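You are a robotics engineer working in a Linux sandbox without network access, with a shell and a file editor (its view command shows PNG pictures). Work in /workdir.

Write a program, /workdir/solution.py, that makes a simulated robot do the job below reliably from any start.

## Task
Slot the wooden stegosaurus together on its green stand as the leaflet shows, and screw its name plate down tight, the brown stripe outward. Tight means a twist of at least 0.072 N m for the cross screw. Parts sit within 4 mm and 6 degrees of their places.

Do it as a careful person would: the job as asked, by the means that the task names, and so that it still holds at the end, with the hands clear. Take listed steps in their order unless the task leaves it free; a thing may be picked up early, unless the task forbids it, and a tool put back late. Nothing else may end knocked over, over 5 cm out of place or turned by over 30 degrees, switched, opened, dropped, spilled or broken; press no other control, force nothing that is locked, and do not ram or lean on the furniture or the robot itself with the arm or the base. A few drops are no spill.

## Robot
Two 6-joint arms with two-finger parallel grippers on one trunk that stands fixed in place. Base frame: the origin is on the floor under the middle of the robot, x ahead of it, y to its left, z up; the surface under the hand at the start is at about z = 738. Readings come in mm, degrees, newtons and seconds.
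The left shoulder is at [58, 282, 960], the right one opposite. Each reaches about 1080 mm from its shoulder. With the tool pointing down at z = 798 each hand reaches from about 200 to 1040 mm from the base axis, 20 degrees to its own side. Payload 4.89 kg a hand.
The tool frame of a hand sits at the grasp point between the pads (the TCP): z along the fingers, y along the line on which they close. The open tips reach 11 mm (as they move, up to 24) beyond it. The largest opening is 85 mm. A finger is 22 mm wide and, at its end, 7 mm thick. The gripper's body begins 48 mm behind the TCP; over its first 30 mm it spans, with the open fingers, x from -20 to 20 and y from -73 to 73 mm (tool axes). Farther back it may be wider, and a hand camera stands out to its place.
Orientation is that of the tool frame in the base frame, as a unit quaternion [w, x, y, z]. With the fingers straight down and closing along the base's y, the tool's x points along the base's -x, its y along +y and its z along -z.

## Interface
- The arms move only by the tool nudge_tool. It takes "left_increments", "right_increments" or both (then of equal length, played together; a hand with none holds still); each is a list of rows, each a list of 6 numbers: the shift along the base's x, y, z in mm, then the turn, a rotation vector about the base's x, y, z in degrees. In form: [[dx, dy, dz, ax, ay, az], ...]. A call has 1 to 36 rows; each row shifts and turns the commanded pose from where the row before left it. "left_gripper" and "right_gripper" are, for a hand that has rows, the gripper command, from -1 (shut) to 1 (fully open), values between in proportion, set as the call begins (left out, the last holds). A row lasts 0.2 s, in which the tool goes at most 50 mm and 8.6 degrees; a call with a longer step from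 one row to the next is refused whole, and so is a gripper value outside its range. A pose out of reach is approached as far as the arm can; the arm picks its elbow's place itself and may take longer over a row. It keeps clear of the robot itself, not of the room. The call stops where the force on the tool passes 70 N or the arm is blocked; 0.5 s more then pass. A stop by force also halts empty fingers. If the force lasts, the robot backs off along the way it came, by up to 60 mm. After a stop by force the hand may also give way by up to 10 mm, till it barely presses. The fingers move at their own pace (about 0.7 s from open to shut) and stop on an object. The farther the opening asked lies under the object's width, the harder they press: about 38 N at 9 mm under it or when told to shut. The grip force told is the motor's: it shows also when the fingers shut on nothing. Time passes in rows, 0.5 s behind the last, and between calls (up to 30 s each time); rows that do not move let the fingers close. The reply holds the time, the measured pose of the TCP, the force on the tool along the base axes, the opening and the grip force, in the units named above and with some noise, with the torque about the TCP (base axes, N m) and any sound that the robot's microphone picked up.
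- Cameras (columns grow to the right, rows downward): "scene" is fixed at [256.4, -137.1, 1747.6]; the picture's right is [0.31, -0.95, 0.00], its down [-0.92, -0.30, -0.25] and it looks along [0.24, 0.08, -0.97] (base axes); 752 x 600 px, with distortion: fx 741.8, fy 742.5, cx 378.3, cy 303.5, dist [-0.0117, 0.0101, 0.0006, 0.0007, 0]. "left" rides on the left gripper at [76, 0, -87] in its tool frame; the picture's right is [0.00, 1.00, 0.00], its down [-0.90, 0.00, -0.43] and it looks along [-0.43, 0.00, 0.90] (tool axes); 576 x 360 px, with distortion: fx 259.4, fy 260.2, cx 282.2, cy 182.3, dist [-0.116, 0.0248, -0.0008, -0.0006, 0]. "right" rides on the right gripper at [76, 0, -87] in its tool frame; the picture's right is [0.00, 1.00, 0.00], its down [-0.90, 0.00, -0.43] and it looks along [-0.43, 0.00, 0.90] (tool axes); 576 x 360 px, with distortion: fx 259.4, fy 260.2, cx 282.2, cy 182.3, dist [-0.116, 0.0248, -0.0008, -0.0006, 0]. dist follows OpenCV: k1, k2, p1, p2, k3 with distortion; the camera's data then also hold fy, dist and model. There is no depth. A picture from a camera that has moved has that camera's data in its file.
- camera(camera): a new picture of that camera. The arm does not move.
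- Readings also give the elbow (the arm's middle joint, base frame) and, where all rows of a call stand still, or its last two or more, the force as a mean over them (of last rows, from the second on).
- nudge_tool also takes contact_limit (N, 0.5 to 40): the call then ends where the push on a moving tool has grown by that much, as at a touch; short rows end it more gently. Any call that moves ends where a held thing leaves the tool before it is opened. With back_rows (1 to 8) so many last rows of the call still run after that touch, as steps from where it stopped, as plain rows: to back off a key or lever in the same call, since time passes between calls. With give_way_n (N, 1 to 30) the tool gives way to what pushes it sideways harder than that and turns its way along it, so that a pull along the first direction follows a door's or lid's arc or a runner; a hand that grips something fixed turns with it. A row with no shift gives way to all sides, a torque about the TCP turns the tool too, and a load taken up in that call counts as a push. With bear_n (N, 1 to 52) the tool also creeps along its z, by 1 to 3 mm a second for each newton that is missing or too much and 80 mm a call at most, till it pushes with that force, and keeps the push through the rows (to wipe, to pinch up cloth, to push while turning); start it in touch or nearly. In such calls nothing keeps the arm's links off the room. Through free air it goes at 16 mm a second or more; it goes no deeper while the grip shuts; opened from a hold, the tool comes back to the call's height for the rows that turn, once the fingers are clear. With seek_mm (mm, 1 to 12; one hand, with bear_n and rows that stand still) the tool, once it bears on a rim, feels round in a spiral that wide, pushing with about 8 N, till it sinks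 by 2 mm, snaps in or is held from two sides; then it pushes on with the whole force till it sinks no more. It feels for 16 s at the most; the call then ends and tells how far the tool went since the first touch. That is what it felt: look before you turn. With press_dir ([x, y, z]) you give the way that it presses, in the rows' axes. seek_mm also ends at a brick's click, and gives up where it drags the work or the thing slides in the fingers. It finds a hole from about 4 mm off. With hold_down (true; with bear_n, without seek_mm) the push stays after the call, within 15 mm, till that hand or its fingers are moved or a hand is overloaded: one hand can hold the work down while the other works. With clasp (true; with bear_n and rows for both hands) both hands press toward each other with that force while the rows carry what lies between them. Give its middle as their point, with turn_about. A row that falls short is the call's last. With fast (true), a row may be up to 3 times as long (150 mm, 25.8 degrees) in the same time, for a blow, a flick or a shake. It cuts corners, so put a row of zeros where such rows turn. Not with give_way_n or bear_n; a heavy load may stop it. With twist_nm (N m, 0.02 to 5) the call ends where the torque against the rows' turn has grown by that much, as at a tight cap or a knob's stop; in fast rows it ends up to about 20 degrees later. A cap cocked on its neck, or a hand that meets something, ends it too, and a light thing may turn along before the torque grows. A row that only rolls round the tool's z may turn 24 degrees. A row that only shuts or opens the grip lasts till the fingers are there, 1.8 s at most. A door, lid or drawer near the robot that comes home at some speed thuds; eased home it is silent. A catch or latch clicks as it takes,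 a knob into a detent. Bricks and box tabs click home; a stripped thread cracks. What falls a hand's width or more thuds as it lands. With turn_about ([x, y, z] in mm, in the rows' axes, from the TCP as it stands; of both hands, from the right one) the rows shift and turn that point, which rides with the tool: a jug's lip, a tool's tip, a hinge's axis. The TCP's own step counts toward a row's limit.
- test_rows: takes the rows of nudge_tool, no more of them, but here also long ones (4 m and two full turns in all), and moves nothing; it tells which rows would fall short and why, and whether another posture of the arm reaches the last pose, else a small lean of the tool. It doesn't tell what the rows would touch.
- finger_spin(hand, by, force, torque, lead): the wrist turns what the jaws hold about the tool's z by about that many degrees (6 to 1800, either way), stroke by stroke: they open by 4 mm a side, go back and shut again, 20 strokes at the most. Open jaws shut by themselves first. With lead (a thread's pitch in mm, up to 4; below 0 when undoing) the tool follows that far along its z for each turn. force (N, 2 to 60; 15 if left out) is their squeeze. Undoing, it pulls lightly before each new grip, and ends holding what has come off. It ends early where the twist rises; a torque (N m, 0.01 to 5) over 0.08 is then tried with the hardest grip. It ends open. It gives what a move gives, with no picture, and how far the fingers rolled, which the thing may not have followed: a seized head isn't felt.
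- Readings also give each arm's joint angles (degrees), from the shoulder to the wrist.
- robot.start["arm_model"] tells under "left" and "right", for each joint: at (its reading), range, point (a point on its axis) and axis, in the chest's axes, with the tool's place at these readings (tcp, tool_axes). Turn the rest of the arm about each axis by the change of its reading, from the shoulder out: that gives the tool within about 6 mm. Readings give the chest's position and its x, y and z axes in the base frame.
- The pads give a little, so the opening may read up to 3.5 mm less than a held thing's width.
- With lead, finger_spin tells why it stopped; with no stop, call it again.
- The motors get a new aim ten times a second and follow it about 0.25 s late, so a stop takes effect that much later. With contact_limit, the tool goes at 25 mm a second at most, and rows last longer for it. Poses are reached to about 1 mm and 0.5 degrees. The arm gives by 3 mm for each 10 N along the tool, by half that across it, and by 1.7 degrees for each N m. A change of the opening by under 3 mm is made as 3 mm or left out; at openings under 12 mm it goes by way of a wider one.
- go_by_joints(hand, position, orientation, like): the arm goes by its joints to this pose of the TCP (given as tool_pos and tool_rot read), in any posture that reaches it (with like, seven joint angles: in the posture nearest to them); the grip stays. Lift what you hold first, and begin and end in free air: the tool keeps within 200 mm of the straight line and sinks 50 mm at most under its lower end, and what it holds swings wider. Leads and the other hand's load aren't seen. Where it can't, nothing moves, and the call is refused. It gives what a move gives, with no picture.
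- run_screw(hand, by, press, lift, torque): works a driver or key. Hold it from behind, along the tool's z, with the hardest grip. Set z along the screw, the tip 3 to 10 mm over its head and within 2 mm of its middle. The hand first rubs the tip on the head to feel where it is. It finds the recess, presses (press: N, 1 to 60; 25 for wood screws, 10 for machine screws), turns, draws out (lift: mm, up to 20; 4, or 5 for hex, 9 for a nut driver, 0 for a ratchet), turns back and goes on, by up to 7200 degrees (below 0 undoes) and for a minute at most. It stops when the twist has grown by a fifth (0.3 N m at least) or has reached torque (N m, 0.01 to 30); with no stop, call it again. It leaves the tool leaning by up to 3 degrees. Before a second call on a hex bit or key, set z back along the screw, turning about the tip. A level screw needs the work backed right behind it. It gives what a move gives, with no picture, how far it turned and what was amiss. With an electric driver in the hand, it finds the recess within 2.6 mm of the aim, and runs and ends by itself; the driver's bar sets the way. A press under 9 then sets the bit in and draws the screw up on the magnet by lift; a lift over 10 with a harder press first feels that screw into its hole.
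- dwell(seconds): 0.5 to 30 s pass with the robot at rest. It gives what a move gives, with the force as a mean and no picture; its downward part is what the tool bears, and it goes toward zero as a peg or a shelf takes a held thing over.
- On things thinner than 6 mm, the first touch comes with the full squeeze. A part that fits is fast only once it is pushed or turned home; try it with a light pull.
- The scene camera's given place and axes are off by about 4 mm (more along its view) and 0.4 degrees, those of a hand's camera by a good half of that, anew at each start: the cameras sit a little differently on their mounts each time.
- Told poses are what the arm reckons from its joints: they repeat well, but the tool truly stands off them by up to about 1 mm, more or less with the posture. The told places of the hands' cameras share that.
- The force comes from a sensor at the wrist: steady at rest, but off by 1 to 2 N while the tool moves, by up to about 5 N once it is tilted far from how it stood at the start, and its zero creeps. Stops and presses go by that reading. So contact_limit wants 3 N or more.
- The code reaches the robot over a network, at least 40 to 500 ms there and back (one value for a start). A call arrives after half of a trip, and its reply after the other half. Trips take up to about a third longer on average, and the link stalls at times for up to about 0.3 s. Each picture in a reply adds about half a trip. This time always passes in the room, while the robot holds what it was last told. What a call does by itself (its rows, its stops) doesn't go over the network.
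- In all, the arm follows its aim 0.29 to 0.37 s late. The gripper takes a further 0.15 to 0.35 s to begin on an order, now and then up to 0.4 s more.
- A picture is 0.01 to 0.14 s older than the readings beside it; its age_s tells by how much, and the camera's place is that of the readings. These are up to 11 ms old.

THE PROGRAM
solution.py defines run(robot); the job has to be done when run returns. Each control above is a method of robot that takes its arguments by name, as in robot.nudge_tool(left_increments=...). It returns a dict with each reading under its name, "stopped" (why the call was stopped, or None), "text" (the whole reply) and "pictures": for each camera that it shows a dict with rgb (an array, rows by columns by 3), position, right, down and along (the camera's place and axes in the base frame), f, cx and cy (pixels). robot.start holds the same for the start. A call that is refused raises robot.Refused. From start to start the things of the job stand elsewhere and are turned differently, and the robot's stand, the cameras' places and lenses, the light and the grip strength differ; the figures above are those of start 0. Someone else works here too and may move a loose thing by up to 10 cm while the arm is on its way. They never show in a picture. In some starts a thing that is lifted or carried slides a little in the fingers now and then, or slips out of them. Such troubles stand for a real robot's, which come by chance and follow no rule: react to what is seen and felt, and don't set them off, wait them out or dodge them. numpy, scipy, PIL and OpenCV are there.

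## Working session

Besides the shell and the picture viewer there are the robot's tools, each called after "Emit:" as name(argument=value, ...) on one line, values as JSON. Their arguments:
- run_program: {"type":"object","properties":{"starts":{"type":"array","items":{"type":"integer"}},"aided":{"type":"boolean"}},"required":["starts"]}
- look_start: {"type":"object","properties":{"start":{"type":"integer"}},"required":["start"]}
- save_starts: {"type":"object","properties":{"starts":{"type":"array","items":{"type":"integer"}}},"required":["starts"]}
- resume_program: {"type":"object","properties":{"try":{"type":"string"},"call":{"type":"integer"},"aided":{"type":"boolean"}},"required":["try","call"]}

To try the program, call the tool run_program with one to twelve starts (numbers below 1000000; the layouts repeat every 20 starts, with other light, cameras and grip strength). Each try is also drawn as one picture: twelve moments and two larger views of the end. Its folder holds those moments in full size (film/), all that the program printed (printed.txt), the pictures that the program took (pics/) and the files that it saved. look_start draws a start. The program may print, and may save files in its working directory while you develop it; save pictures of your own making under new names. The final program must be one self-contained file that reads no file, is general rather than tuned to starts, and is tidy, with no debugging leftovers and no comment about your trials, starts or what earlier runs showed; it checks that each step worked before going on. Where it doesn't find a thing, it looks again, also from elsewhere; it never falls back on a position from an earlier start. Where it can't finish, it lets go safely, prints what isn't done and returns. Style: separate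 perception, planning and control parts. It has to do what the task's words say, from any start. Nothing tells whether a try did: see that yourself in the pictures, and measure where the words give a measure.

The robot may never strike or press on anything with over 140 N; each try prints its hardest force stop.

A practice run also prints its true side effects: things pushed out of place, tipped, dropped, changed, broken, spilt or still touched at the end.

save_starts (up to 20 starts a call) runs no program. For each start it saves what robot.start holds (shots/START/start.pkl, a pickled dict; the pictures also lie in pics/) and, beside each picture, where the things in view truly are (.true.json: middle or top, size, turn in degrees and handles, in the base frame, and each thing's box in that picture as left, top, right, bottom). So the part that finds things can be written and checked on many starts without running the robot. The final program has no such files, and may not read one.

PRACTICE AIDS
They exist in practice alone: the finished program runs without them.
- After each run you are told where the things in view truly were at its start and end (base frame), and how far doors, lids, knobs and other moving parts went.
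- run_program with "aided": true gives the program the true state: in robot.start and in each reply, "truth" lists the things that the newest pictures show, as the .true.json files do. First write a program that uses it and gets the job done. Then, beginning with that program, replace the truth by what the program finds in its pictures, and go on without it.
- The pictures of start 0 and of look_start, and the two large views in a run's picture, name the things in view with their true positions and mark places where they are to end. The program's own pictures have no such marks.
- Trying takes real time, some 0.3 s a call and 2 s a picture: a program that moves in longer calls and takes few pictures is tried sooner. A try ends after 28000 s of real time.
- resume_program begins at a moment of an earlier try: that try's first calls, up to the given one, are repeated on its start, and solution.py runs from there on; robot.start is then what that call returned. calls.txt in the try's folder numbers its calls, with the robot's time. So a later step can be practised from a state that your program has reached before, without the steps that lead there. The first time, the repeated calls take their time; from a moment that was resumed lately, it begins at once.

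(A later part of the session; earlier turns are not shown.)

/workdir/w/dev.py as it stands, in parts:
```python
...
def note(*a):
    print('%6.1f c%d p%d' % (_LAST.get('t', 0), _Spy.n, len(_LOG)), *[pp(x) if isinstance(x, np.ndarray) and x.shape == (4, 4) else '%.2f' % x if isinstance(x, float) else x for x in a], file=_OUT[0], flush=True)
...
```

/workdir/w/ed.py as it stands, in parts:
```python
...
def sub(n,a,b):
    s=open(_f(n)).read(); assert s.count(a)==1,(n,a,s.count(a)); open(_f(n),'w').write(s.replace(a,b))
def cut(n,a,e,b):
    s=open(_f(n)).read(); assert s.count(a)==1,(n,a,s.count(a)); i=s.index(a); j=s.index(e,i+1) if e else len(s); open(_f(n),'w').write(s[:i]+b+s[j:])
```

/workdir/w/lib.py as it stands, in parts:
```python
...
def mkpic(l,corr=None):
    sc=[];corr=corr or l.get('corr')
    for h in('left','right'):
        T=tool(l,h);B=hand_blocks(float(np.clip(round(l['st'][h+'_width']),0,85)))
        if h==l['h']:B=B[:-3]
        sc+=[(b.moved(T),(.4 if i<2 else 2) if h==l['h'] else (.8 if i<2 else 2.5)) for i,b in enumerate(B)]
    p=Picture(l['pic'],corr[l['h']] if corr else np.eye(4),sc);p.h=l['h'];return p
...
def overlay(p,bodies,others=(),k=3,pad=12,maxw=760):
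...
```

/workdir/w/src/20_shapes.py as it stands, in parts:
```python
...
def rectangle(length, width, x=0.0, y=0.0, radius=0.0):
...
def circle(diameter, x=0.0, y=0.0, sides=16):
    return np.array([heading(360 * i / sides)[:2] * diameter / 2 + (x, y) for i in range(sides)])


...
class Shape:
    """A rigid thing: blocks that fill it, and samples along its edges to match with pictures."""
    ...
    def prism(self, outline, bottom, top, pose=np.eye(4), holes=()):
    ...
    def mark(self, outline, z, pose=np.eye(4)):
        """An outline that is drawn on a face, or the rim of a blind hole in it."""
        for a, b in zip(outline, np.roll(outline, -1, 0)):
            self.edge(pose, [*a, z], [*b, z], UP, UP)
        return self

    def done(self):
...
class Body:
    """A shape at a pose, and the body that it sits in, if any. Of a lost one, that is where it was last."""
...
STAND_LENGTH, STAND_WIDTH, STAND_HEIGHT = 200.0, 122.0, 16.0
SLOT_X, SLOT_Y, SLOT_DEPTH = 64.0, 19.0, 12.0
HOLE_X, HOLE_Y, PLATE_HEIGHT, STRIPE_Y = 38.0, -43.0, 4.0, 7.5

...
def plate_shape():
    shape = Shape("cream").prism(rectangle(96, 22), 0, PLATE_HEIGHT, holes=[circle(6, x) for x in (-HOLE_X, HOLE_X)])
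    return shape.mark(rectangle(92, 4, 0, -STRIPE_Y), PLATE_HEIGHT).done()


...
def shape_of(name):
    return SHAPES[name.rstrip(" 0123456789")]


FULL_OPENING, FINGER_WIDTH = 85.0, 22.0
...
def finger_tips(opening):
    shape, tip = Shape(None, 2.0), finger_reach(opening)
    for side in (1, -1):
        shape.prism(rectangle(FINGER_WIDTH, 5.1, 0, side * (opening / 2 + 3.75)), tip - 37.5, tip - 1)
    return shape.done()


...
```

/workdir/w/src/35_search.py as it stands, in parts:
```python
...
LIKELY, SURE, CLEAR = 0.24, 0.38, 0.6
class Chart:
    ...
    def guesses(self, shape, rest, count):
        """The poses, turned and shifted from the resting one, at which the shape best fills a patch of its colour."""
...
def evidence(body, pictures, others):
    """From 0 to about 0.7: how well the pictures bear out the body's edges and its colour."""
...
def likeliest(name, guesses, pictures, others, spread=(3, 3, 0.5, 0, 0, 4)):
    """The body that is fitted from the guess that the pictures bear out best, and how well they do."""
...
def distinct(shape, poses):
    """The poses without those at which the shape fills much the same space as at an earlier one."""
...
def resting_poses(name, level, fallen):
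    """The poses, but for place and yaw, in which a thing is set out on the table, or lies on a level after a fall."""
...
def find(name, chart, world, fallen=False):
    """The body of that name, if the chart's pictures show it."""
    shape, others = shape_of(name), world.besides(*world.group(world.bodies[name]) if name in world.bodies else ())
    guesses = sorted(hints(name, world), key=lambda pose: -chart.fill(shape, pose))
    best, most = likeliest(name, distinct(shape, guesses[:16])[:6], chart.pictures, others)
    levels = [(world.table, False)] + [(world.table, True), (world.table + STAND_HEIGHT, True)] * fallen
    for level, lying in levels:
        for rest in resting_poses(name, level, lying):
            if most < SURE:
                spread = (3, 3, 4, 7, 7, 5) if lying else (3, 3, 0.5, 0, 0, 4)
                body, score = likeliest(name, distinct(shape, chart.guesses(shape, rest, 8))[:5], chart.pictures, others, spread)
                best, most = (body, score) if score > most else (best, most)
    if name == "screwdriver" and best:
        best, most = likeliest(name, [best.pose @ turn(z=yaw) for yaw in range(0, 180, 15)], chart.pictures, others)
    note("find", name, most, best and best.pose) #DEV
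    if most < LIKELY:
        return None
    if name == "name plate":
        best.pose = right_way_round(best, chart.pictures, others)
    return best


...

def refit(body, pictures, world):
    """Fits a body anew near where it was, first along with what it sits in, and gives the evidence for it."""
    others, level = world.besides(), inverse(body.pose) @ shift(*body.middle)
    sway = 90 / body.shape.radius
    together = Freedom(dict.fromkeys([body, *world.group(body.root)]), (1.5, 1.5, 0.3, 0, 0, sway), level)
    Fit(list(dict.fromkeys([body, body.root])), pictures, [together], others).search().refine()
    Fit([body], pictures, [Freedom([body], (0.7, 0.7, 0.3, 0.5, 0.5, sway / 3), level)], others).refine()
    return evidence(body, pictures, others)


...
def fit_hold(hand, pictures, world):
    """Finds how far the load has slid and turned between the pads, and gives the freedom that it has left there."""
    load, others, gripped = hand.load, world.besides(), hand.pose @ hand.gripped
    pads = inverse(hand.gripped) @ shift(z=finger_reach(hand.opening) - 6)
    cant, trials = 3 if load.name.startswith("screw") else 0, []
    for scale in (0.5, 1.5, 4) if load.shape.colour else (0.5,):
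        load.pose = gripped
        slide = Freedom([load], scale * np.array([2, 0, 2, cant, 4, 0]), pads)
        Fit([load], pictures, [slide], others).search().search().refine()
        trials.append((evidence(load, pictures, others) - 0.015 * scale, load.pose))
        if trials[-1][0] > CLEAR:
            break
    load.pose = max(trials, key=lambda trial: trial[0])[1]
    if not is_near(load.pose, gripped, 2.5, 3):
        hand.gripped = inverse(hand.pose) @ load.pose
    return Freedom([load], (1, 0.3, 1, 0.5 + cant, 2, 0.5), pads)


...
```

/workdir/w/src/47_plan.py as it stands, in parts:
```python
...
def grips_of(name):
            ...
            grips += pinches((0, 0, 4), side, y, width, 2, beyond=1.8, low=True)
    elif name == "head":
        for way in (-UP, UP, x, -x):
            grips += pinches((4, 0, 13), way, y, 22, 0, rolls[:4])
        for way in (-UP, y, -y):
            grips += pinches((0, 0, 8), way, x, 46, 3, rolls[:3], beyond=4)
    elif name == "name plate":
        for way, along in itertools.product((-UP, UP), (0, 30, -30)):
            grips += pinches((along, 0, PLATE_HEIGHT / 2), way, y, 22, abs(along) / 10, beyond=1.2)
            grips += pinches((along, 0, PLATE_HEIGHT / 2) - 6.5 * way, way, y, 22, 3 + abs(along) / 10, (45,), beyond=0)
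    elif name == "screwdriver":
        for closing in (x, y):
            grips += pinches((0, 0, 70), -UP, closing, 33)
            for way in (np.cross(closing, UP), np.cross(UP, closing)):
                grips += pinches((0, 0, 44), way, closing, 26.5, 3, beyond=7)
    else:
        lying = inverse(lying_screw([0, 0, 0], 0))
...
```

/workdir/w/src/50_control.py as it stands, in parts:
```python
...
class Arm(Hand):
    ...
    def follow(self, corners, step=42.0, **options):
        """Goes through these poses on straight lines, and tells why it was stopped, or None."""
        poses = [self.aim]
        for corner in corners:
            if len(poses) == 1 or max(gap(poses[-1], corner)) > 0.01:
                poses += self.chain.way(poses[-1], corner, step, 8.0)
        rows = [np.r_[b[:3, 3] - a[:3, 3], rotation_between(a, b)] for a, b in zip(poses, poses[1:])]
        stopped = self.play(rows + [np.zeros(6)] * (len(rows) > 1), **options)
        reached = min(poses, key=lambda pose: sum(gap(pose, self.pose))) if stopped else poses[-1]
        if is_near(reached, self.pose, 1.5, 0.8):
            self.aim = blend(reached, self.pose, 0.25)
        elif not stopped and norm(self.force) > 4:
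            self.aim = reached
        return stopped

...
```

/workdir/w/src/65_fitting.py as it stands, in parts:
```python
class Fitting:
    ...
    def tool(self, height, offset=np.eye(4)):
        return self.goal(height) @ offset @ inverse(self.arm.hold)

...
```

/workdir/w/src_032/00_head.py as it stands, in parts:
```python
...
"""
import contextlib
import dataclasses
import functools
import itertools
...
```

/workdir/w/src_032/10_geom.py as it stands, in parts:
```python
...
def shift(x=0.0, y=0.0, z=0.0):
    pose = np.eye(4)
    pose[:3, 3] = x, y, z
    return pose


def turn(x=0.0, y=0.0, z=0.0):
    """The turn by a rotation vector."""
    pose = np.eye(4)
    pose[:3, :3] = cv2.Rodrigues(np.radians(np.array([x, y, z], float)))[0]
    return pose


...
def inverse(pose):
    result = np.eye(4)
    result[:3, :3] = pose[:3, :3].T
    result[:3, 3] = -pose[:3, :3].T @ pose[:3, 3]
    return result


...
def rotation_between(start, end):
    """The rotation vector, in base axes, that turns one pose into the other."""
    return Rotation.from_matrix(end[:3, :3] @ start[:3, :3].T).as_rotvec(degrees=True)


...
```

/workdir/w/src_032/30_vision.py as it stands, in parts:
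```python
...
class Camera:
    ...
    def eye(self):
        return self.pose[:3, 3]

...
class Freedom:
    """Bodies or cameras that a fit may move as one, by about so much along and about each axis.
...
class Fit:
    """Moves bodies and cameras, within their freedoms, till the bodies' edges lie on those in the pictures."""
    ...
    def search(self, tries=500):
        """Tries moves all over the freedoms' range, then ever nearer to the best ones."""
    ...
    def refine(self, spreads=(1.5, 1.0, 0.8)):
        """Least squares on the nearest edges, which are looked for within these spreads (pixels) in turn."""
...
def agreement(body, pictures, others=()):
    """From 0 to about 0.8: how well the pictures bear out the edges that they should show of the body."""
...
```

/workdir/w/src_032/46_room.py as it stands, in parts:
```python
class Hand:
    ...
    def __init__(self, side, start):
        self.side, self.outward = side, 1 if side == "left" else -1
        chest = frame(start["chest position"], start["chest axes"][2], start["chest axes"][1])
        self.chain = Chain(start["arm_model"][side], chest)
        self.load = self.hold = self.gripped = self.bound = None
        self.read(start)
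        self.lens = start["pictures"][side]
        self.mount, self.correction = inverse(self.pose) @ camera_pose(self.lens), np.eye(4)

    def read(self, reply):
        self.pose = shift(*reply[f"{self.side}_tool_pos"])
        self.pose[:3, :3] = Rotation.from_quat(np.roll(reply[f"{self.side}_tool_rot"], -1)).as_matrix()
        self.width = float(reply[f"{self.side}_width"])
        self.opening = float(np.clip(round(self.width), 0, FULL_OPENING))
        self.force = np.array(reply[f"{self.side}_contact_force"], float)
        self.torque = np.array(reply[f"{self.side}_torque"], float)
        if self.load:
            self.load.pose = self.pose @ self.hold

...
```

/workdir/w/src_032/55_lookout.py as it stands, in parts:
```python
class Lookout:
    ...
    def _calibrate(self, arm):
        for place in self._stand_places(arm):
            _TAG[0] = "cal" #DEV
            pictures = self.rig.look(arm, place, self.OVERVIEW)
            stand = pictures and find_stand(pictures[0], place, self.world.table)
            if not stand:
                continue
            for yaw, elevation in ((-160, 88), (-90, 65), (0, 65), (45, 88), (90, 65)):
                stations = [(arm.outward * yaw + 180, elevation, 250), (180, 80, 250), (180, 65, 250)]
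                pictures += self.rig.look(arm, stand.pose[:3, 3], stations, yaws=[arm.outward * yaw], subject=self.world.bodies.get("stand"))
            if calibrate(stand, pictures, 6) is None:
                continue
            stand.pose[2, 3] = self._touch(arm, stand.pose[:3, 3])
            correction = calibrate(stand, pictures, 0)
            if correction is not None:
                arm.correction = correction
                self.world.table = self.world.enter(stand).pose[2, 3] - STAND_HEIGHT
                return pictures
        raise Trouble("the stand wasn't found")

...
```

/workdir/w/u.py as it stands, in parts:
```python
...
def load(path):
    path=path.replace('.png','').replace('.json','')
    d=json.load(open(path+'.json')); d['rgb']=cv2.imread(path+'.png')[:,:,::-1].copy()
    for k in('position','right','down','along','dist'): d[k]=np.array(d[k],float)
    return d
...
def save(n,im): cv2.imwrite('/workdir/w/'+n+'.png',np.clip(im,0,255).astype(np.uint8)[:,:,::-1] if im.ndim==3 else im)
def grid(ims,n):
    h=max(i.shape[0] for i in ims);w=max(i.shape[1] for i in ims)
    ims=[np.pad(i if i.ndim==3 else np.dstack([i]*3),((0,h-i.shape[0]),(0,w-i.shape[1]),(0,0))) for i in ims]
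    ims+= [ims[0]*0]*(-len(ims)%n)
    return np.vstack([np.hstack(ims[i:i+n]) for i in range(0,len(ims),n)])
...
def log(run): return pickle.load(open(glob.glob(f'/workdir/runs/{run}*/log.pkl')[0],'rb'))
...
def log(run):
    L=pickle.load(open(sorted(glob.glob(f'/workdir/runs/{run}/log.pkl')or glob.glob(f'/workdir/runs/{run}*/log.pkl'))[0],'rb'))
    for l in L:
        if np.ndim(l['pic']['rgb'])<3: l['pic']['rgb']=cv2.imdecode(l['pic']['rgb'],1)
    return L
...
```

```bash
cd /workdir/w; cat ed.py; grep -n "def right_way_round" -A12 src/35_search.py; grep -n "def evidence" -A22 src/35_search.py; python - <<'E'
from ed import *
sub('20','''    shape = Shape("cream").prism(rectangle(96, 22), 0, PLATE_HEIGHT, holes=[circle(6, x) for x in (-HOLE_X, HOLE_X)])
    return shape.mark(rectangle(92, 4, 0, -STRIPE_Y), PLATE_HEIGHT).done()
''','''    """Of the thin plate, only the face that is turned to the camera shows clear edges."""
    shape, loops = Shape("cream"), [rectangle(96, 22), *[circle(5.5, x) for x in (-HOLE_X, HOLE_X)]]
    shape.blocks = Shape().prism(loops[0], 0, PLATE_HEIGHT, holes=loops[1:]).blocks
    for loop in loops:
        shape.mark(loop, PLATE_HEIGHT).mark(loop, 0, turn(x=180))
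    return shape.mark(rectangle(92, 4, 0, -STRIPE_Y), PLATE_HEIGHT).done()
''')
sub('20','38.0, -43.0, 4.0, 7.5','38.0, -43.0, 4.0, 7.75')
E
cat > t33.py <<'E'
from lib import *
import sys
class W:
    def __init__(s,B): s.B=B
    def besides(s,*a): return [b for b in s.B if b not in a]
class H: pass
for r in sorted(glob.glob('/workdir/runs/03[2-9]_start*')):
    try: L=log(r.split('/')[-1])
    except Exception: continue
    I=[i for i,l in enumerate(L) if l['tag']=='put name plate' and l['loads'].get(l['h'])][:2]
    if not I: continue
    out=[]
    for i in I:
        l=L[i];p=mkpic(l);B={n:Body(n,shape_of(n),T) for n,T in l['bodies'].items()}
        h=H();h.load=B['name plate'];h.pose=tool(l,l['h']);h.gripped=g=L[I[0]]['loads'][l['h']][1];h.opening=22.
        w=W(list(B.values()));f=fit_hold(h,[p],w);Fit([h.load],[p],[f],w.B).refine((1.2,.8,.7))
        D=inverse(h.pose@g)@h.load.pose
        out.append('%5.1f %5.1f %5.1f p%5.1f e%.2f'%(*D[:3,3],rotation_between(np.eye(4),D)[1],evidence(h.load,[p],w.B)))
    print(r[-11:],' | '.join(out))
E
python t33.py
```

```text
"""ed helper: sub(file, old, new) ; cut(file, start, end, new) replaces from start up to (not including) end"""
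import glob
def _f(n): return glob.glob('/workdir/w/src/%s*'%n)[0] if n[0].isdigit() else '/workdir/w/'+n
def sub(n,a,b):
    s=open(_f(n)).read(); assert s.count(a)==1,(n,a,s.count(a)); open(_f(n),'w').write(s.replace(a,b))
def cut(n,a,e,b):
    s=open(_f(n)).read(); assert s.count(a)==1,(n,a,s.count(a)); i=s.index(a); j=s.index(e,i+1) if e else len(s); open(_f(n),'w').write(s[:i]+b+s[j:])
148:def right_way_round(plate, pictures, others):
149-    """The plate's pose with its stripe where the pictures show it; with none in sight it lies face down."""
150-    contrast = stripe_contrast(plate, best_pictures(plate, pictures, others, 4), others)
151-    if abs(contrast) < 0.15:
152-        return plate.pose @ shift(z=PLATE_HEIGHT) @ turn(x=180)
153-    return plate.pose if contrast > 0 else plate.pose @ turn(z=180)
154-
155-
156-def green_patches(pictures, level):
157-    """The middles of the green patches that may be the stand, the likeliest first."""
158-    patches = []
159-    for picture in pictures:
160-        for outline in cv2.findContours(np.uint8(picture.tint("green") > 0.5), cv2.RETR_EXTERNAL, cv2.CHAIN_APPROX_NONE)[0]:
88:def evidence(body, pictures, others):
89-    """From 0 to about 0.7: how well the pictures bear out the body's edges and its colour."""
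90-    shape, score = body.shape, agreement(body, pictures, others)
91-    if not shape.colour or not score:
92-        return score
93-    skin = shape.faces if shape.tinted.all() else shape.points[shape.tinted]
94-    points, within = (apply(body.pose, p) for p in (skin, np.clip(skin, shape.box.low + 1.5, shape.box.high - 1.5)))
95-    tints = [sample(p.tint(shape.colour), p.project(within)[None])[0, p.shows(points, {body, *others})] for p in pictures]
96-    return score * float(ramp(np.concatenate(tints + [[0]]).mean(), 0.08, 0.4))
97-
98-
99-def likeliest(name, guesses, pictures, others, spread=(3, 3, 0.5, 0, 0, 4)):
100-    """The body that is fitted from the guess that the pictures bear out best, and how well they do."""
101-    best, most = None, 0.0
102-    for pose in guesses:
103-        body = Body(name, shape_of(name), pose)
104-        views = best_pictures(body, pictures, others, 5)
105-        level = inverse(pose) @ shift(*body.middle)
106-        Fit([body], views, [Freedom([body], spread, level)], others).search().refine()
107-        score = evidence(body, views, others)
108-        if score > most and is_possible(body, others):
109-            best, most = body, score
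110-    return best, most
032_start44   0.7  -0.2   1.1 p -0.6 e0.62 |   1.3  -0.3   1.7 p -1.3 e0.64
032_start45  -0.6  -0.2   0.8 p  0.5 e0.57 |  -0.3  -0.1   0.5 p  0.3 e0.62
032_start50   1.4  -0.3   1.3 p -1.0 e0.54 |   1.4  -0.4   1.9 p -1.3 e0.52
/032_start6  -1.7  -0.2   2.6 p  1.8 e0.55 |  -0.8  -0.1   1.1 p  0.5 e0.63
035_start21  -0.2   0.1  -0.3 p -0.8 e0.24 |   0.8  -0.1  -2.7 p -2.2 e0.31
035_start43   0.0   0.0   0.4 p  0.0 e0.57 |   0.7  -0.0   0.9 p -0.6 e0.64
035_start44   1.0  -0.3   1.7 p -0.9 e0.60 |   0.3   0.1   0.4 p -0.2 e0.64
035_start45  -4.2  -0.3   7.4 p  4.2 e0.44 |  -0.5  -0.1   1.6 p  0.7 e0.64
035_start50   0.8  -0.1   0.5 p -0.7 e0.58 |  -0.4   0.0  -1.9 p  1.0 e0.55
```

```bash
cd /workdir/w; python - <<'E'
from lib import *
ims=[]
for r,i in (('035_start21',21),('035_start21',22),('035_start45',21),('035_start50',22),('035_start21',31)):
    L=log(r);l=L[i];p=mkpic(l);b=Body('name plate',shape_of('name plate'),tool(l,l['h'])@L[21]['loads'][l['h']][1] if i<30 else L[i+1]['bodies']['name plate'])
    print(r,i,agreement(b,[p],[b]),evidence(b,[p],[b]))
    ims.append(overlay(p,[b],k=4.5,maxw=900))
save('a',grid(ims,5))
E
sed -n '/^class Trace/,$p' src/30_vision.py
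```

```text
035_start21 21 0.2260166267019069 0.2260166267019069
035_start21 22 0.20923507853677611 0.20923507853677611
035_start45 21 0.2542832547950131 0.2542832547950131
035_start50 22 0.414538974708065 0.414538974708065
035_start21 31 0.32931817938591923 0.32931817938591923
class Trace:
    """A body's edges as a picture should show them, and what that picture has across each of them."""

    STEP = 0.5

    def __init__(self, body, picture, others, reach):
        shape, rotation = body.shape, body.pose[:3, :3]
        self.body, self.picture = body, picture
        sight = unit(apply(inverse(body.pose), picture.eye) - shape.points)
        left, right = (sight * shape.left).sum(1), (sight * shape.right).sum(1)
        outline = (left > 0) != (right > 0)
        keep = outline | (shape.sharp & (np.minimum(left, right) > 0.15))
        keep &= np.abs((sight * shape.tangents).sum(1)) < 0.985
        keep[keep] = picture.shows(apply(body.pose, shape.points[keep]), {body, *others})
        self.points = apply(body.pose, shape.points[keep])
        if not len(self.points):
            return
        self.outline = outline[keep]
        self.pixels = picture.project(self.points)
        along = unit(picture.project(self.points + 0.1 * shape.tangents[keep] @ rotation.T) - self.pixels)
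        outward = picture.project(self.points + 0.1 * (shape.left + shape.right)[keep] @ rotation.T) - self.pixels
        self.normals = along[:, ::-1] * (1, -1)
        self.normals[(self.normals * outward).sum(1) < 0] *= -1
        self.offsets = np.arange(-np.ceil(reach), np.ceil(reach) + 0.1, self.STEP)
        self._read(along, self.outline & shape.tinted[keep])

    def _read(self, along, tinted):
        across, along = self.normals[:, None], along[:, None]
        line = self.pixels[:, None] + self.offsets[:, None] * across
        inner, outer = ([sample(self.picture.rgb, line + side * across + k * along) for k in (-1.2, 0, 1.2)]
                        for side in (-0.75, 0.75))
        level = (sum(inner) + sum(outer)).mean(2) / 6 + 40
        self.contrast = norm(sum(outer) - sum(inner)) / 3 / level
        sideways = norm(inner[2] + outer[2] - inner[0] - outer[0]) / 3.2 / level
        clean = np.maximum(self.contrast - sideways, 0)
        self.merit = clean / (clean + 0.08)
        if self.body.shape.colour:
            tint = self.picture.tint(self.body.shape.colour)
            inside, outside = sample(tint, line - 1.5 * across), sample(tint, line + 1.5 * across)
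            self.merit *= np.where(tinted[:, None], 0.5 + 0.8 * inside - 0.35 * outside, 0.8)

    def pull(self):
        """For each sample, the pixels that it moves along its normal for a mm along each base axis."""
        moved = self.picture.project(self.points[:, None] + 0.1 * np.eye(3)) - self.pixels[:, None]
        return 10 * (moved * self.normals[:, None]).sum(2)

    def nearest(self, spread):
        """For each sample, the offset of the best edge near it and that edge's merit."""
        c, rows = self.contrast, np.arange(len(self.points))
        peaks = (c[:, 1:-1] >= c[:, :-2]) & (c[:, 1:-1] > c[:, 2:])
        merit = self.merit[:, 1:-1] * peaks
        best = np.argmax(merit * np.exp(-0.5 * (self.offsets[1:-1] / spread) ** 2), axis=1)
        before, at, after = c[rows, best], c[rows, best + 1], c[rows, best + 2]
        between = np.clip(0.5 * (after - before) / np.maximum(2 * at - before - after, 1e-6), -0.5, 0.5)
        return self.offsets[best + 1] + self.STEP * between, merit[rows, best]


def traces_of(bodies, pictures, others, reach):
    traces = [Trace(body, picture, others, reach) for body in bodies for picture in pictures]
    return [trace for trace in traces if len(trace.points)]


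class Freedom:
    """Bodies or cameras that a fit may move as one, by about so much along and about each axis.

    The axes are given in the frame of the first mover; with separately, in each mover's own.
    """

    def __init__(self, movers, spread, axes=np.eye(4), separately=False):
        self.movers, self.axes, self.separately = list(movers), axes, separately
        self.free = np.flatnonzero(spread)
        self.spread = np.array(spread, float)[self.free]

    def _frame(self, mover):
        return (mover if self.separately else self.movers[0]).pose @ self.axes

    def slope(self, trace, pull):
        for mover, sign in ((trace.body, 1), (trace.picture, -1)):
            if mover in self.movers:
                pose = self._frame(mover)
                moment = np.radians(np.cross(trace.points - pose[:3, 3], pull))
                return sign * np.c_[pull @ pose[:3, :3], moment @ pose[:3, :3]][:, self.free] * self.spread
        return np.zeros((len(pull), len(self.free)))

    def move(self, amounts):
        twist = np.zeros(6)
        twist[self.free] = amounts * self.spread
        step = shift(*twist[:3]) @ turn(*twist[3:])
        for mover, pose in [(mover, self._frame(mover)) for mover in self.movers]:
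            mover.pose = pose @ step @ inverse(pose) @ mover.pose
            mover.pose = frame(mover.pose[:3, 3], mover.pose[:3, 2], mover.pose[:3, 1])


class Fit:
    """Moves bodies and cameras, within their freedoms, till the bodies' edges lie on those in the pictures."""

    def __init__(self, bodies, pictures, freedoms, others=()):
        self.bodies, self.pictures, self.freedoms = bodies, pictures, freedoms
        self.others = {*bodies, *others}
        self.moved = np.zeros(sum(len(freedom.free) for freedom in freedoms))

    def _linearised(self, reach):
        traces = traces_of(self.bodies, self.pictures, self.others, reach)
        pulls = [trace.pull() for trace in traces]
        rows = [np.hstack([f.slope(trace, pull) for f in self.freedoms]) for trace, pull in zip(traces, pulls)]
        return traces, np.vstack(rows) if rows else None

    def _move(self, step):
        self.moved += step
        for freedom in self.freedoms:
            freedom.move(step[:len(freedom.free)])
            step = step[len(freedom.free):]

    def search(self, tries=500):
        """Tries moves all over the freedoms' range, then ever nearer to the best ones."""
        traces, slope = self._linearised(1)
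        if not traces:
            return self
        reach = float(np.clip(2.5 * np.percentile(norm(slope), 90), 4, 36))
        traces, slope = self._linearised(reach)
        random = np.random.default_rng(0)
        chosen = random.permutation(len(slope))[:500]
        merit, slope = np.vstack([trace.merit for trace in traces])[chosen].astype(np.float32), slope[chosen]
        merit[:, [0, -1]] = 0
        best, width = np.zeros((1, len(self.moved))), 1.0
        for _ in range(9):
            blur = max(0.8, 0.12 * width * reach)
            smooth = cv2.GaussianBlur(merit, (2 * int(3 * blur) + 1, 1), blur)
            moves = best[random.integers(len(best), size=tries)] + width * random.normal(size=(tries, best.shape[1]))
            moves = np.vstack([best, moves])
            columns = np.clip(np.rint(moves @ slope.T / Trace.STEP).astype(int) + merit.shape[1] // 2, 0, merit.shape[1] - 1)
            scores = smooth[np.arange(len(slope)), columns].mean(1) - 0.002 * ((moves + self.moved) ** 2).sum(1)
            best, width = moves[np.argsort(-scores)[:20]], width * 0.6
        self._move(best[0])
        return self

    def refine(self, spreads=(1.5, 1.0, 0.8)):
        """Least squares on the nearest edges, which are looked for within these spreads (pixels) in turn."""
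        for spread in spreads:
            traces, slope = self._linearised(2.5 * spread + 1)
            if not traces:
                break
            offsets, merit = map(np.concatenate, zip(*[trace.nearest(spread) for trace in traces]))
            step = np.zeros_like(self.moved)
            for _ in range(5):
                weights = merit ** 2 / (1 + ((offsets - slope @ step) / (0.5 * spread)) ** 2) ** 2
                normal = (slope.T * weights) @ slope + np.eye(len(step))
                step = np.linalg.solve(normal, (slope.T * weights) @ offsets - self.moved)
            self._move(step)
        return self


def agreement(body, pictures, others=()):
    """From 0 to about 0.8: how well the pictures bear out the edges that they should show of the body."""
    found = [trace.nearest(1.0) for trace in traces_of([body], pictures, others, 3)]
    if not found:
        return 0.0
    offsets, merit = map(np.concatenate, zip(*found))
    return float((merit * np.exp(-0.5 * (offsets / 0.7) ** 2)).sum() / (len(merit) + 8))
```

View /workdir/w/a.png

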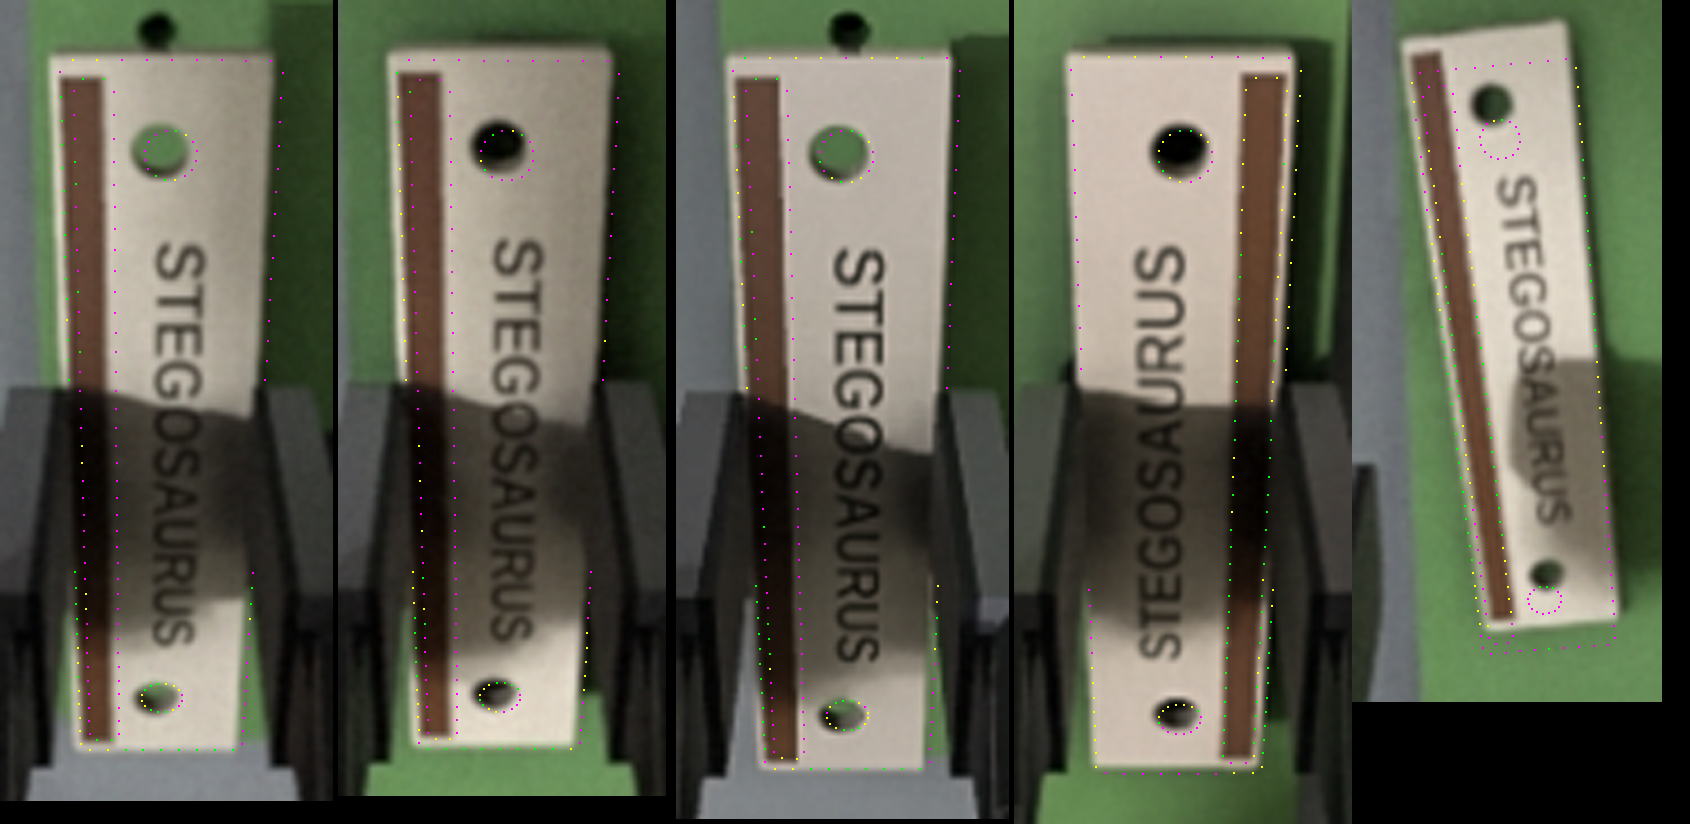

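```bash
cd /workdir/w; sed -n '/^def finger_reach/,$p' src/20_shapes.py; cat > t34.py <<'E'
from lib import *
import sys
ims=[]
for r in sorted(glob.glob('/workdir/runs/03[25]_start*')):
    try: L=log(r.split('/')[-1])
    except Exception: continue
    for h in ('left','right'):
        corr=L[20]['corr'];ys=[];parts={}
        for l in L[:20]:
            if l['h']!=h: continue
            p=mkpic(l,corr);p.screens=[];T=tool(l,h);b=Body('tips',finger_tips(85.),T)
            Fit([b],[p],[Freedom([b],(1,1,1,0,0,0))],[b]).search().refine()
            ys.append((inverse(T)@b.pose)[:3,3])
            if len(ims)<2 and len(ys)==3: ims.append(overlay(p,[b],k=4,maxw=1400))
        for l in L:
            if l['h']!=h or h not in l['loads'] or not l['tag'].startswith('put'): continue
            n=l['loads'][h][0]
            if n in parts or n.startswith('screw'): continue
            p=mkpic(l);T=tool(l,h);b=Body(n,shape_of(n),T@l['loads'][h][1]);P=b.pose
            pads=inverse(l['loads'][h][1])@shift(z=18)
            Fit([b],[p],[Freedom([b],(1,.7,1,0.5,2,0.5),pads)],[b]).search().search().refine()
            parts[n]=(inverse(P@pads)@b.pose@pads)[1,3]
        print(r[-11:],h[0],np.median(ys,0),np.std(ys,0)[1].round(2),' '.join('%s %.2f'%(n[:3],y) for n,y in parts.items()))
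save('a',grid(ims,1))
E
python t34.py
```

```text
def finger_reach(opening):
    """How far the finger tips stand beyond the TCP: they swing forward as they close."""
    return float(np.sqrt(57.5 ** 2 - (opening / 2 - 5.6) ** 2) - 33.0)


def bar(start, end, width, depth):
    """A block from one point to another, that wide along x and that deep across."""
    start, end = np.asarray(start, float), np.asarray(end, float)
    pose = frame(start, end - start, np.cross(end - start, [1, 1e-3, 0]))
    return Block(pose, [-width / 2, -depth / 2, -depth / 2], [width / 2, depth / 2, norm(end - start) + depth / 2])


@functools.cache
def hand_blocks(opening):
    """The gripper in its tool frame: the two pads first, the camera last."""
    tip, inner = finger_reach(opening), opening / 2
    knuckle, heel = (0, inner + 7.6, tip - 44.5), (0, inner + 25.6, tip - 51)
    crank = (0, np.interp(opening, [0, 22, 50, 85], [54, 60, 64, 64]), np.interp(opening, [0, 85], [-62, -87]))
    finger = [Block(np.eye(4), [-11, inner, tip - 37.5], [11, inner + 7, tip]),
              Block(np.eye(4), [-8, inner + 7, tip - 42], [8, inner + 13, tip - 6]),
              bar(knuckle, heel, 28, 13), bar(knuckle, (0, 13.2, -77.5), 39, 13), bar(heel, crank, 28, 14)]
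    blocks = [block.moved(side) for block in finger for side in (np.eye(4), turn(z=180))]
    return blocks + [Block(np.eye(4), [-19, -38, -102], [19, 38, -48]),
                     Block(np.eye(4), [-10, -crank[1], -92], [10, crank[1], crank[2]]),
                     Block(np.eye(4), [-39, -39, -300], [39, 39, -100]),
                     Block(np.eye(4), [-59, -20, -122], [-25, 20, -78]),
                     Block(np.eye(4), [39, -15, -126], [99, 15, -82])]


def finger_tips(opening):
    shape, tip = Shape(None, 2.0), finger_reach(opening)
    for side in (1, -1):
        shape.prism(rectangle(FINGER_WIDTH, 5.1, 0, side * (opening / 2 + 3.75)), tip - 37.5, tip - 1)
    return shape.done()


@functools.cache
def hand_skin(opening):
    """Points all over the gripper but for its pads."""
    return np.vstack([block.skin(14) for block in hand_blocks(opening)[2:]])
032_start44 l [ 0.93 -0.55  1.24] 0.12 sho -1.10
032_start44 r [ 0.64  0.18 -0.52] 0.16 nam 0.19 tal 0.21 bac 0.61
032_start45 l [ 1.25 -0.    1.25] 0.15 nam -0.21 tal 0.11
032_start45 r [ 0.4  -0.31  0.92] 0.25 sho -0.23 bac -0.35 red -0.06 ora 0.32 yel 0.28 blu 0.39 tai 0.18
032_start50 l [ 0.97 -0.26 -0.58] 0.29 tal -0.35
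032_start50 r [1.04 1.02 1.21] 0.19 nam 0.53 sho 0.54 bac 0.82 red 0.97 ora 0.76
/032_start6 l [0.94 0.26 1.2 ] 0.26 nam -0.33 bac 0.09 hea 0.22
/032_start6 r [0.72 0.07 1.33] 0.1 sho 0.16 tal -0.17 red 0.21 ora 0.10 yel 0.45 blu 0.52 tai 0.13
035_start21 l [ 1.57 -0.57  1.18] 0.17 nam -0.93
035_start21 r [ 0.71 -0.27  1.17] 0.22 
035_start43 l [ 1.19 -0.05  0.77] 0.37 
035_start43 r [ 1.07 -0.24  1.22] 0.26 nam -0.03
035_start44 l [ 1.03 -0.38  1.53] 0.25 sho -0.45
035_start44 r [ 0.31  0.27 -0.54] 0.2 nam 0.41 tal 0.65 bac 0.00 red 0.27
035_start45 l [ 1.12 -0.47  1.27] 0.19 nam -0.76 tal -0.35 hea -0.89
035_start45 r [ 0.59 -0.28  1.12] 0.26 sho -0.46 bac -0.19 red -0.03 ora -0.31 yel -0.11 blu 0.06 tai -0.18Traceback (most recent call last):
  File "/workdir/w/t34.py", line 8, in <module>
    corr=L[20]['corr'];ys=[];parts={}
         ~^^^^
IndexError: list index out of range
```

View /workdir/w/a.png

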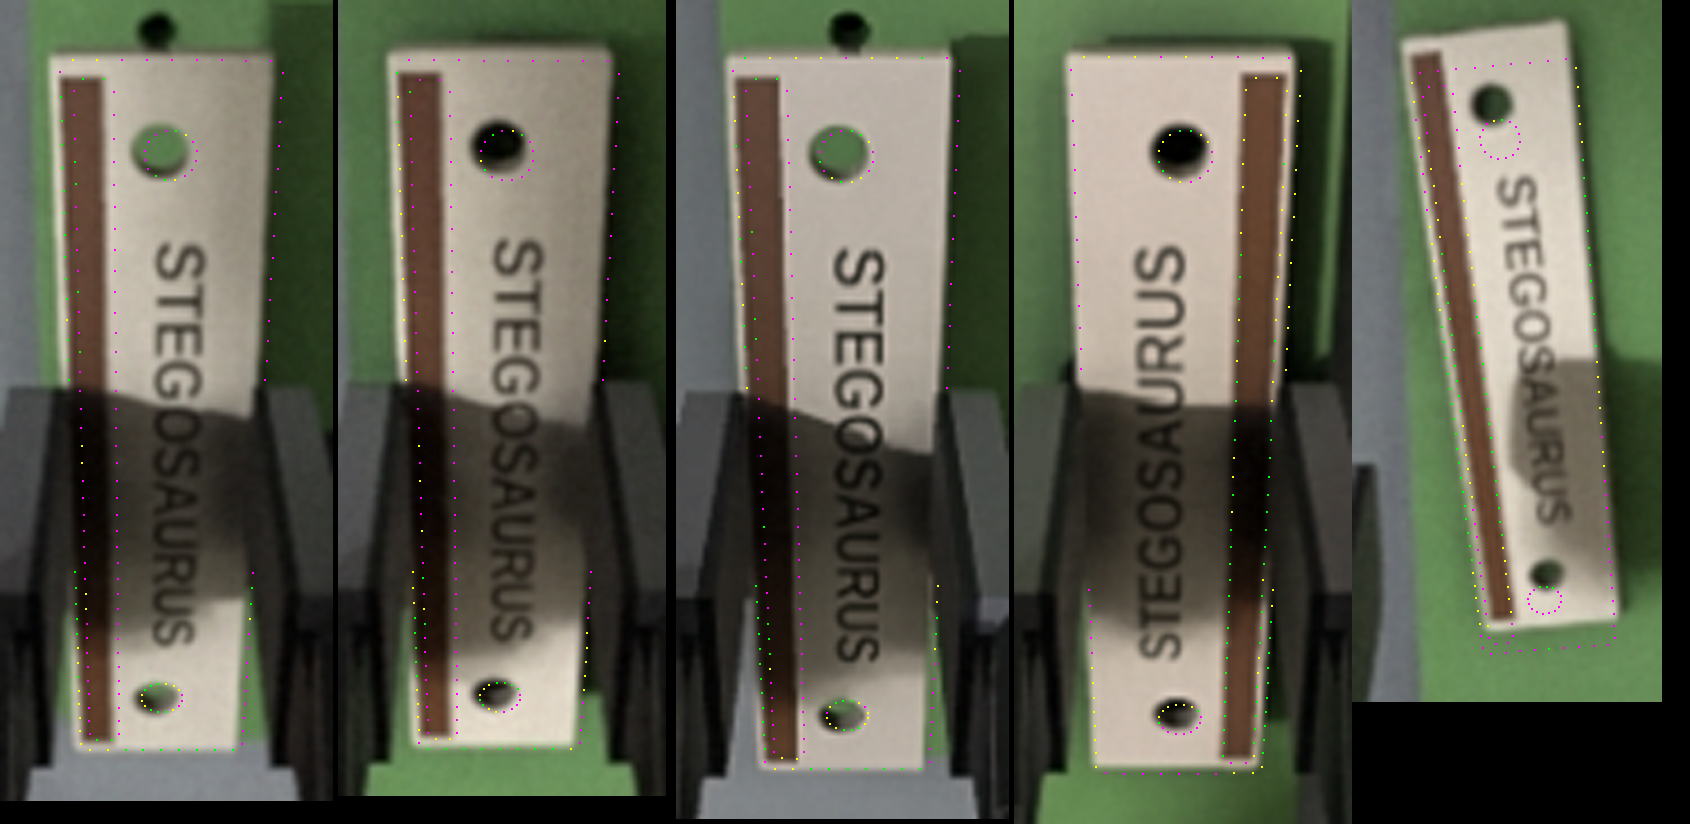

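```bash
cd /workdir/w; cp -r src src_035; cat src/00_head.py; grep -n "LIKELY, \|LIKELY =" src/*.py | head -3; cat x1.py; python - <<'E'
from ed import *
sub('00','import contextlib\n','import contextlib\nimport copy\n')
# finger offset
sub('35','''def refit(body, pictures, world):''','''def finger_offset(hand, pictures):
    """How far the open fingers stand aside from their told place, as the hand's own pictures have it."""
    offsets = []
    for picture in map(copy.copy, pictures):
        told, picture.screens = picture.told @ inverse(hand.mount), []
        tips = Body("tips", finger_tips(FULL_OPENING), told)
        Fit([tips], [picture], [Freedom([tips], (1, 1, 1, 0, 0, 0))]).search().refine()
        offsets.append((inverse(told) @ tips.pose)[1, 3])
    return shift(y=np.median(offsets))


def refit(body, pictures, world):''')
sub('35','slide = Freedom([load], scale * np.array([2, 0, 2, cant, 4, 0]), pads)','slide = Freedom([load], (2 * scale, 0.35, 2 * scale, cant * scale, 4 * scale, 0), pads)')
sub('46','''        self.read(start)
        self.lens''','''        self.offset = np.eye(4)
        self.read(start)
        self.lens''')
sub('46','''        self.pose = shift(*reply[f"{self.side}_tool_pos"])
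        self.pose[:3, :3] = Rotation.from_quat(np.roll(reply[f"{self.side}_tool_rot"], -1)).as_matrix()
''','''        told = shift(*reply[f"{self.side}_tool_pos"])
        told[:3, :3] = Rotation.from_quat(np.roll(reply[f"{self.side}_tool_rot"], -1)).as_matrix()
        self.pose = told @ self.offset
''')
sub('50','''        rows = [np.r_[b[:3, 3] - a[:3, 3], rotation_between(a, b)] for a, b in zip(poses, poses[1:])]
''','''        told = [pose @ inverse(self.offset) for pose in poses]
        rows = [np.r_[b[:3, 3] - a[:3, 3], rotation_between(a, b)] for a, b in zip(told, told[1:])]
''')
sub('55','''                arm.correction = correction
''','''                arm.correction, arm.offset = correction, finger_offset(arm, pictures)
                note("fingers", arm.offset) #DEV
''')
# lying things: flat first
cut('35','    levels = [(world.table, False)]','    if name == "screwdriver" and best','''    flat, aslant = (3, 3, 0.5, 0, 0, 4), (3, 3, 4, 7, 7, 5)
    falls = [(world.table + height, True, spread) for spread in (flat, aslant) for height in (0, STAND_HEIGHT)]
    for level, lying, spread in [(world.table, False, flat)] + falls * fallen:
        for rest in resting_poses(name, level, lying):
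            if most < SURE:
                body, score = likeliest(name, distinct(shape, chart.guesses(shape, rest, 8))[:5], chart.pictures, others, spread)
                best, most = (body, score) if score > most else (best, most)
''')
sub('47','way, y, 22, abs(along) / 10, beyond=1.2)','way, y, 22, abs(along) / 10, beyond=1.2, low=True)')
E
grep -E "hold_down|bear_n" -A2 ../runs/035_start44/calls.log | cut -c1-260 | head -24
```

```text
"""Builds the wooden stegosaurus on its stand and screws its name plate down.

Parts of this file, in order: geometry, shapes, perception, planning, control, the job.
Lengths are in mm, angles in degrees and poses are 4 x 4 matrices in the base frame.
"""
import contextlib
import dataclasses
import functools
import itertools

import cv2
import numpy as np
from scipy.spatial.distance import cdist
from scipy.spatial.transform import Rotation

src/35_search.py:8:LIKELY, SURE, CLEAR = 0.24, 0.38, 0.6
def run(robot):
    rig = restore(robot, '032_start44', 114); w = rig.world; arm = rig.arms[1]
    f = BackboneFitting(rig, arm, SEATS['backbone'], SEATS['backbone'].goals(w)[0]); f.watched = True
    f.sight()
    def tool(height, along, across, drop):
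        pitch = about((0, 0, f.seat.joint), turn(y=-np.degrees(drop / SLOT_X)))
        return f.tool(height, shift(along, across) @ pitch)
    arm.feel(tool(30, -5.5, 3, 0.9), 2.0); arm.call('dwell', seconds=0.5); f.state('over')
    arm.feel(tool(20, -5.5, 3, 0.9), 0.6, 3.0); f.state('touch')
    touch = f.miss()[2]
    for a in ((touch - 1, -5.5, 3, .9), (23.3, -1, 3, .9), (23, 3, 3, .9), (22, 6, 3, .9), (19, 6, 3, 0), (12.5, 0, 0.3, 0), (7, 0, 0, 0)):
        arm.follow([tool(*a)], 0.7); arm.call('dwell', seconds=0.5); f.state('way'); f.sight()
    f.press(); f.release()
c243 nudge_tool left {'left_increments': [0.0, 0.0, 0.0, 0.0, 0.0, 0.0, 6], 'bear_n': 15.0, 'press_dir': [0, 0, -1], 'hold_down': True} [463.5, -26.3, 766.9] [-2.8, 1.1, 14.4] [-0.09, 0.4, -0.07] 0.0 None None
c244 nudge_tool right {'right_increments': [0.1, -0.0, 9.2, 0.0, 0.0, 0.0, 6]} [423.2, -135.9, 854.2] [-0.3, -0.3, -1.2] [0.06, -0.03, -0.02] 31.6 None None
c245 nudge_tool left {'left_increments': [0.0, 0.0, 40.0, 0.0, 0.0, 0.0, 5]} [462.7, -26.3, 800.8] [0.6, -0.1, -1.4] [-0.07, 0.14, -0.06] 0.0 None None
--
c273 nudge_tool left {'left_increments': [0.0, 0.0, 0.0, 0.0, 0.0, 0.0, 6], 'bear_n': 15.0, 'press_dir': [0, 0, -1], 'hold_down': True} [463.6, -27.3, 766.9] [-3.2, 1.0, 14.6] [-0.08, 0.3, -0.04] 0.0 None None
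c274 nudge_tool right {'right_increments': [0.0, 0.2, 9.4, -0.1, -0.0, 0.0, 6]} [426.3, -136.1, 854.3] [-0.4, -0.4, -2.0] [0.05, -0.03, -0.03] 31.6 None None
c275 nudge_tool left {'left_increments': [0.0, 0.0, 40.0, 0.0, 0.0, 0.0, 5]} [463.2, -27.4, 800.4] [1.1, -0.1, -1.3] [-0.07, 0.21, -0.08] 0.0 None None
--
c291 nudge_tool left {'left_increments': [0.0, 0.0, 0.0, 0.0, 0.0, 0.0, 6], 'bear_n': 15.0, 'press_dir': [0, 0, -1], 'hold_down': True} [464.5, -26.4, 766.8] [-3.1, 1.2, 14.5] [-0.11, 0.34, -0.06] 0.0 None None
c292 nudge_tool right {'right_increments': [0.0, 0.1, 11.6, 0.0, 0.0, 0.1, 7]} [425.8, -137.1, 856.0] [-0.2, -0.8, -1.2] [0.1, -0.02, -0.01] 31.6 None None
c293 nudge_tool left {'left_increments': [0.0, 0.0, 40.0, 0.0, 0.0, 0.0, 5]} [463.8, -26.2, 800.2] [1.0, -0.4, -1.7] [-0.04, 0.21, -0.1] 0.0 None None
--
c554 nudge_tool right {'right_increments': [0.0, 0.0, 0.0, 0.0, 0.0, 0.0, 6], 'bear_n': 16.0, 'press_dir': [0, 0, -1], 'hold_down': True} [652.0, -28.0, 913.0] [1.2, -0.7, 15.2] [0.13, 0.05, -0.02] 0.0 None None
c555 nudge_tool right {'right_increments': [0.0, 0.0, 40.0, 0.0, 0.0, 0.0, 5]} [650.8, -29.2, 944.8] [0.5, -0.4, -0.6] [0.06, 0.1, -0.02] 0.0 None None
c556 nudge_tool right {'right_increments': [-2.3, -27.0, -46.5, 0.2, -0.0, -1.2, 5]} [649.1, -56.0, 898.4] [0.3, -0.9, -0.3] [0.14, 0.08, 0.02] 0.0 None None
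--
c558 nudge_tool right {'right_increments': [0.0, 0.0, 0.0, 0.0, 0.0, 0.0, 6], 'bear_n': 16.0, 'press_dir': [0, 0, -1], 'hold_down': True} [649.7, -55.6, 883.1] [-1.3, -3.1, 16.1] [0.04, 0.05, 0.01] 0.0 None None
c559 nudge_tool right {'right_increments': [0.0, 0.0, 40.0, 0.0, 0.0, 0.0, 5]} [648.9, -55.7, 915.1] [-0.1, -0.4, -1.1] [0.04, 0.02, -0.04] 0.0 None None
c560 nudge_tool right {'right_increments': [0.0, 0.0, 30.0, 0.0, 0.0, 0.0, 9], 'contact_limit': 15.0} [648.6, -55.8, 945.4] [0.3, -1.1, -0.9] [0.18, 0.06, -0.03] 0.0 None None
--
c563 nudge_tool right {'right_increments': [0.0, 0.0, 0.0, 0.0, 0.0, 0.0, 6], 'bear_n': 16.0, 'press_dir': [0, 0, -1], 'hold_down': True} [649.2, -56.7, 883.4] [-1.0, -4.0, 16.5] [0.08, 0.1, 0.0] 0.0 None None
c564 nudge_tool right {'right_increments': [0.0, 0.0, 40.0, 0.0, 0.0, 0.0, 5]} [648.3, -56.4, 916.3] [0.0, -0.9, -1.0] [0.13, 0.03, -0.01] 0.0 None None
c565 nudge_tool right {'right_increments': [-218.3, -423.6, 155.0, -0.0, -0.0, 7.6, 13]} [430.3, -479.4, 1070.5] [0.5, -0.1, -0.6] [0.04, 0.1, -0.03] 0.0 None None
--
```

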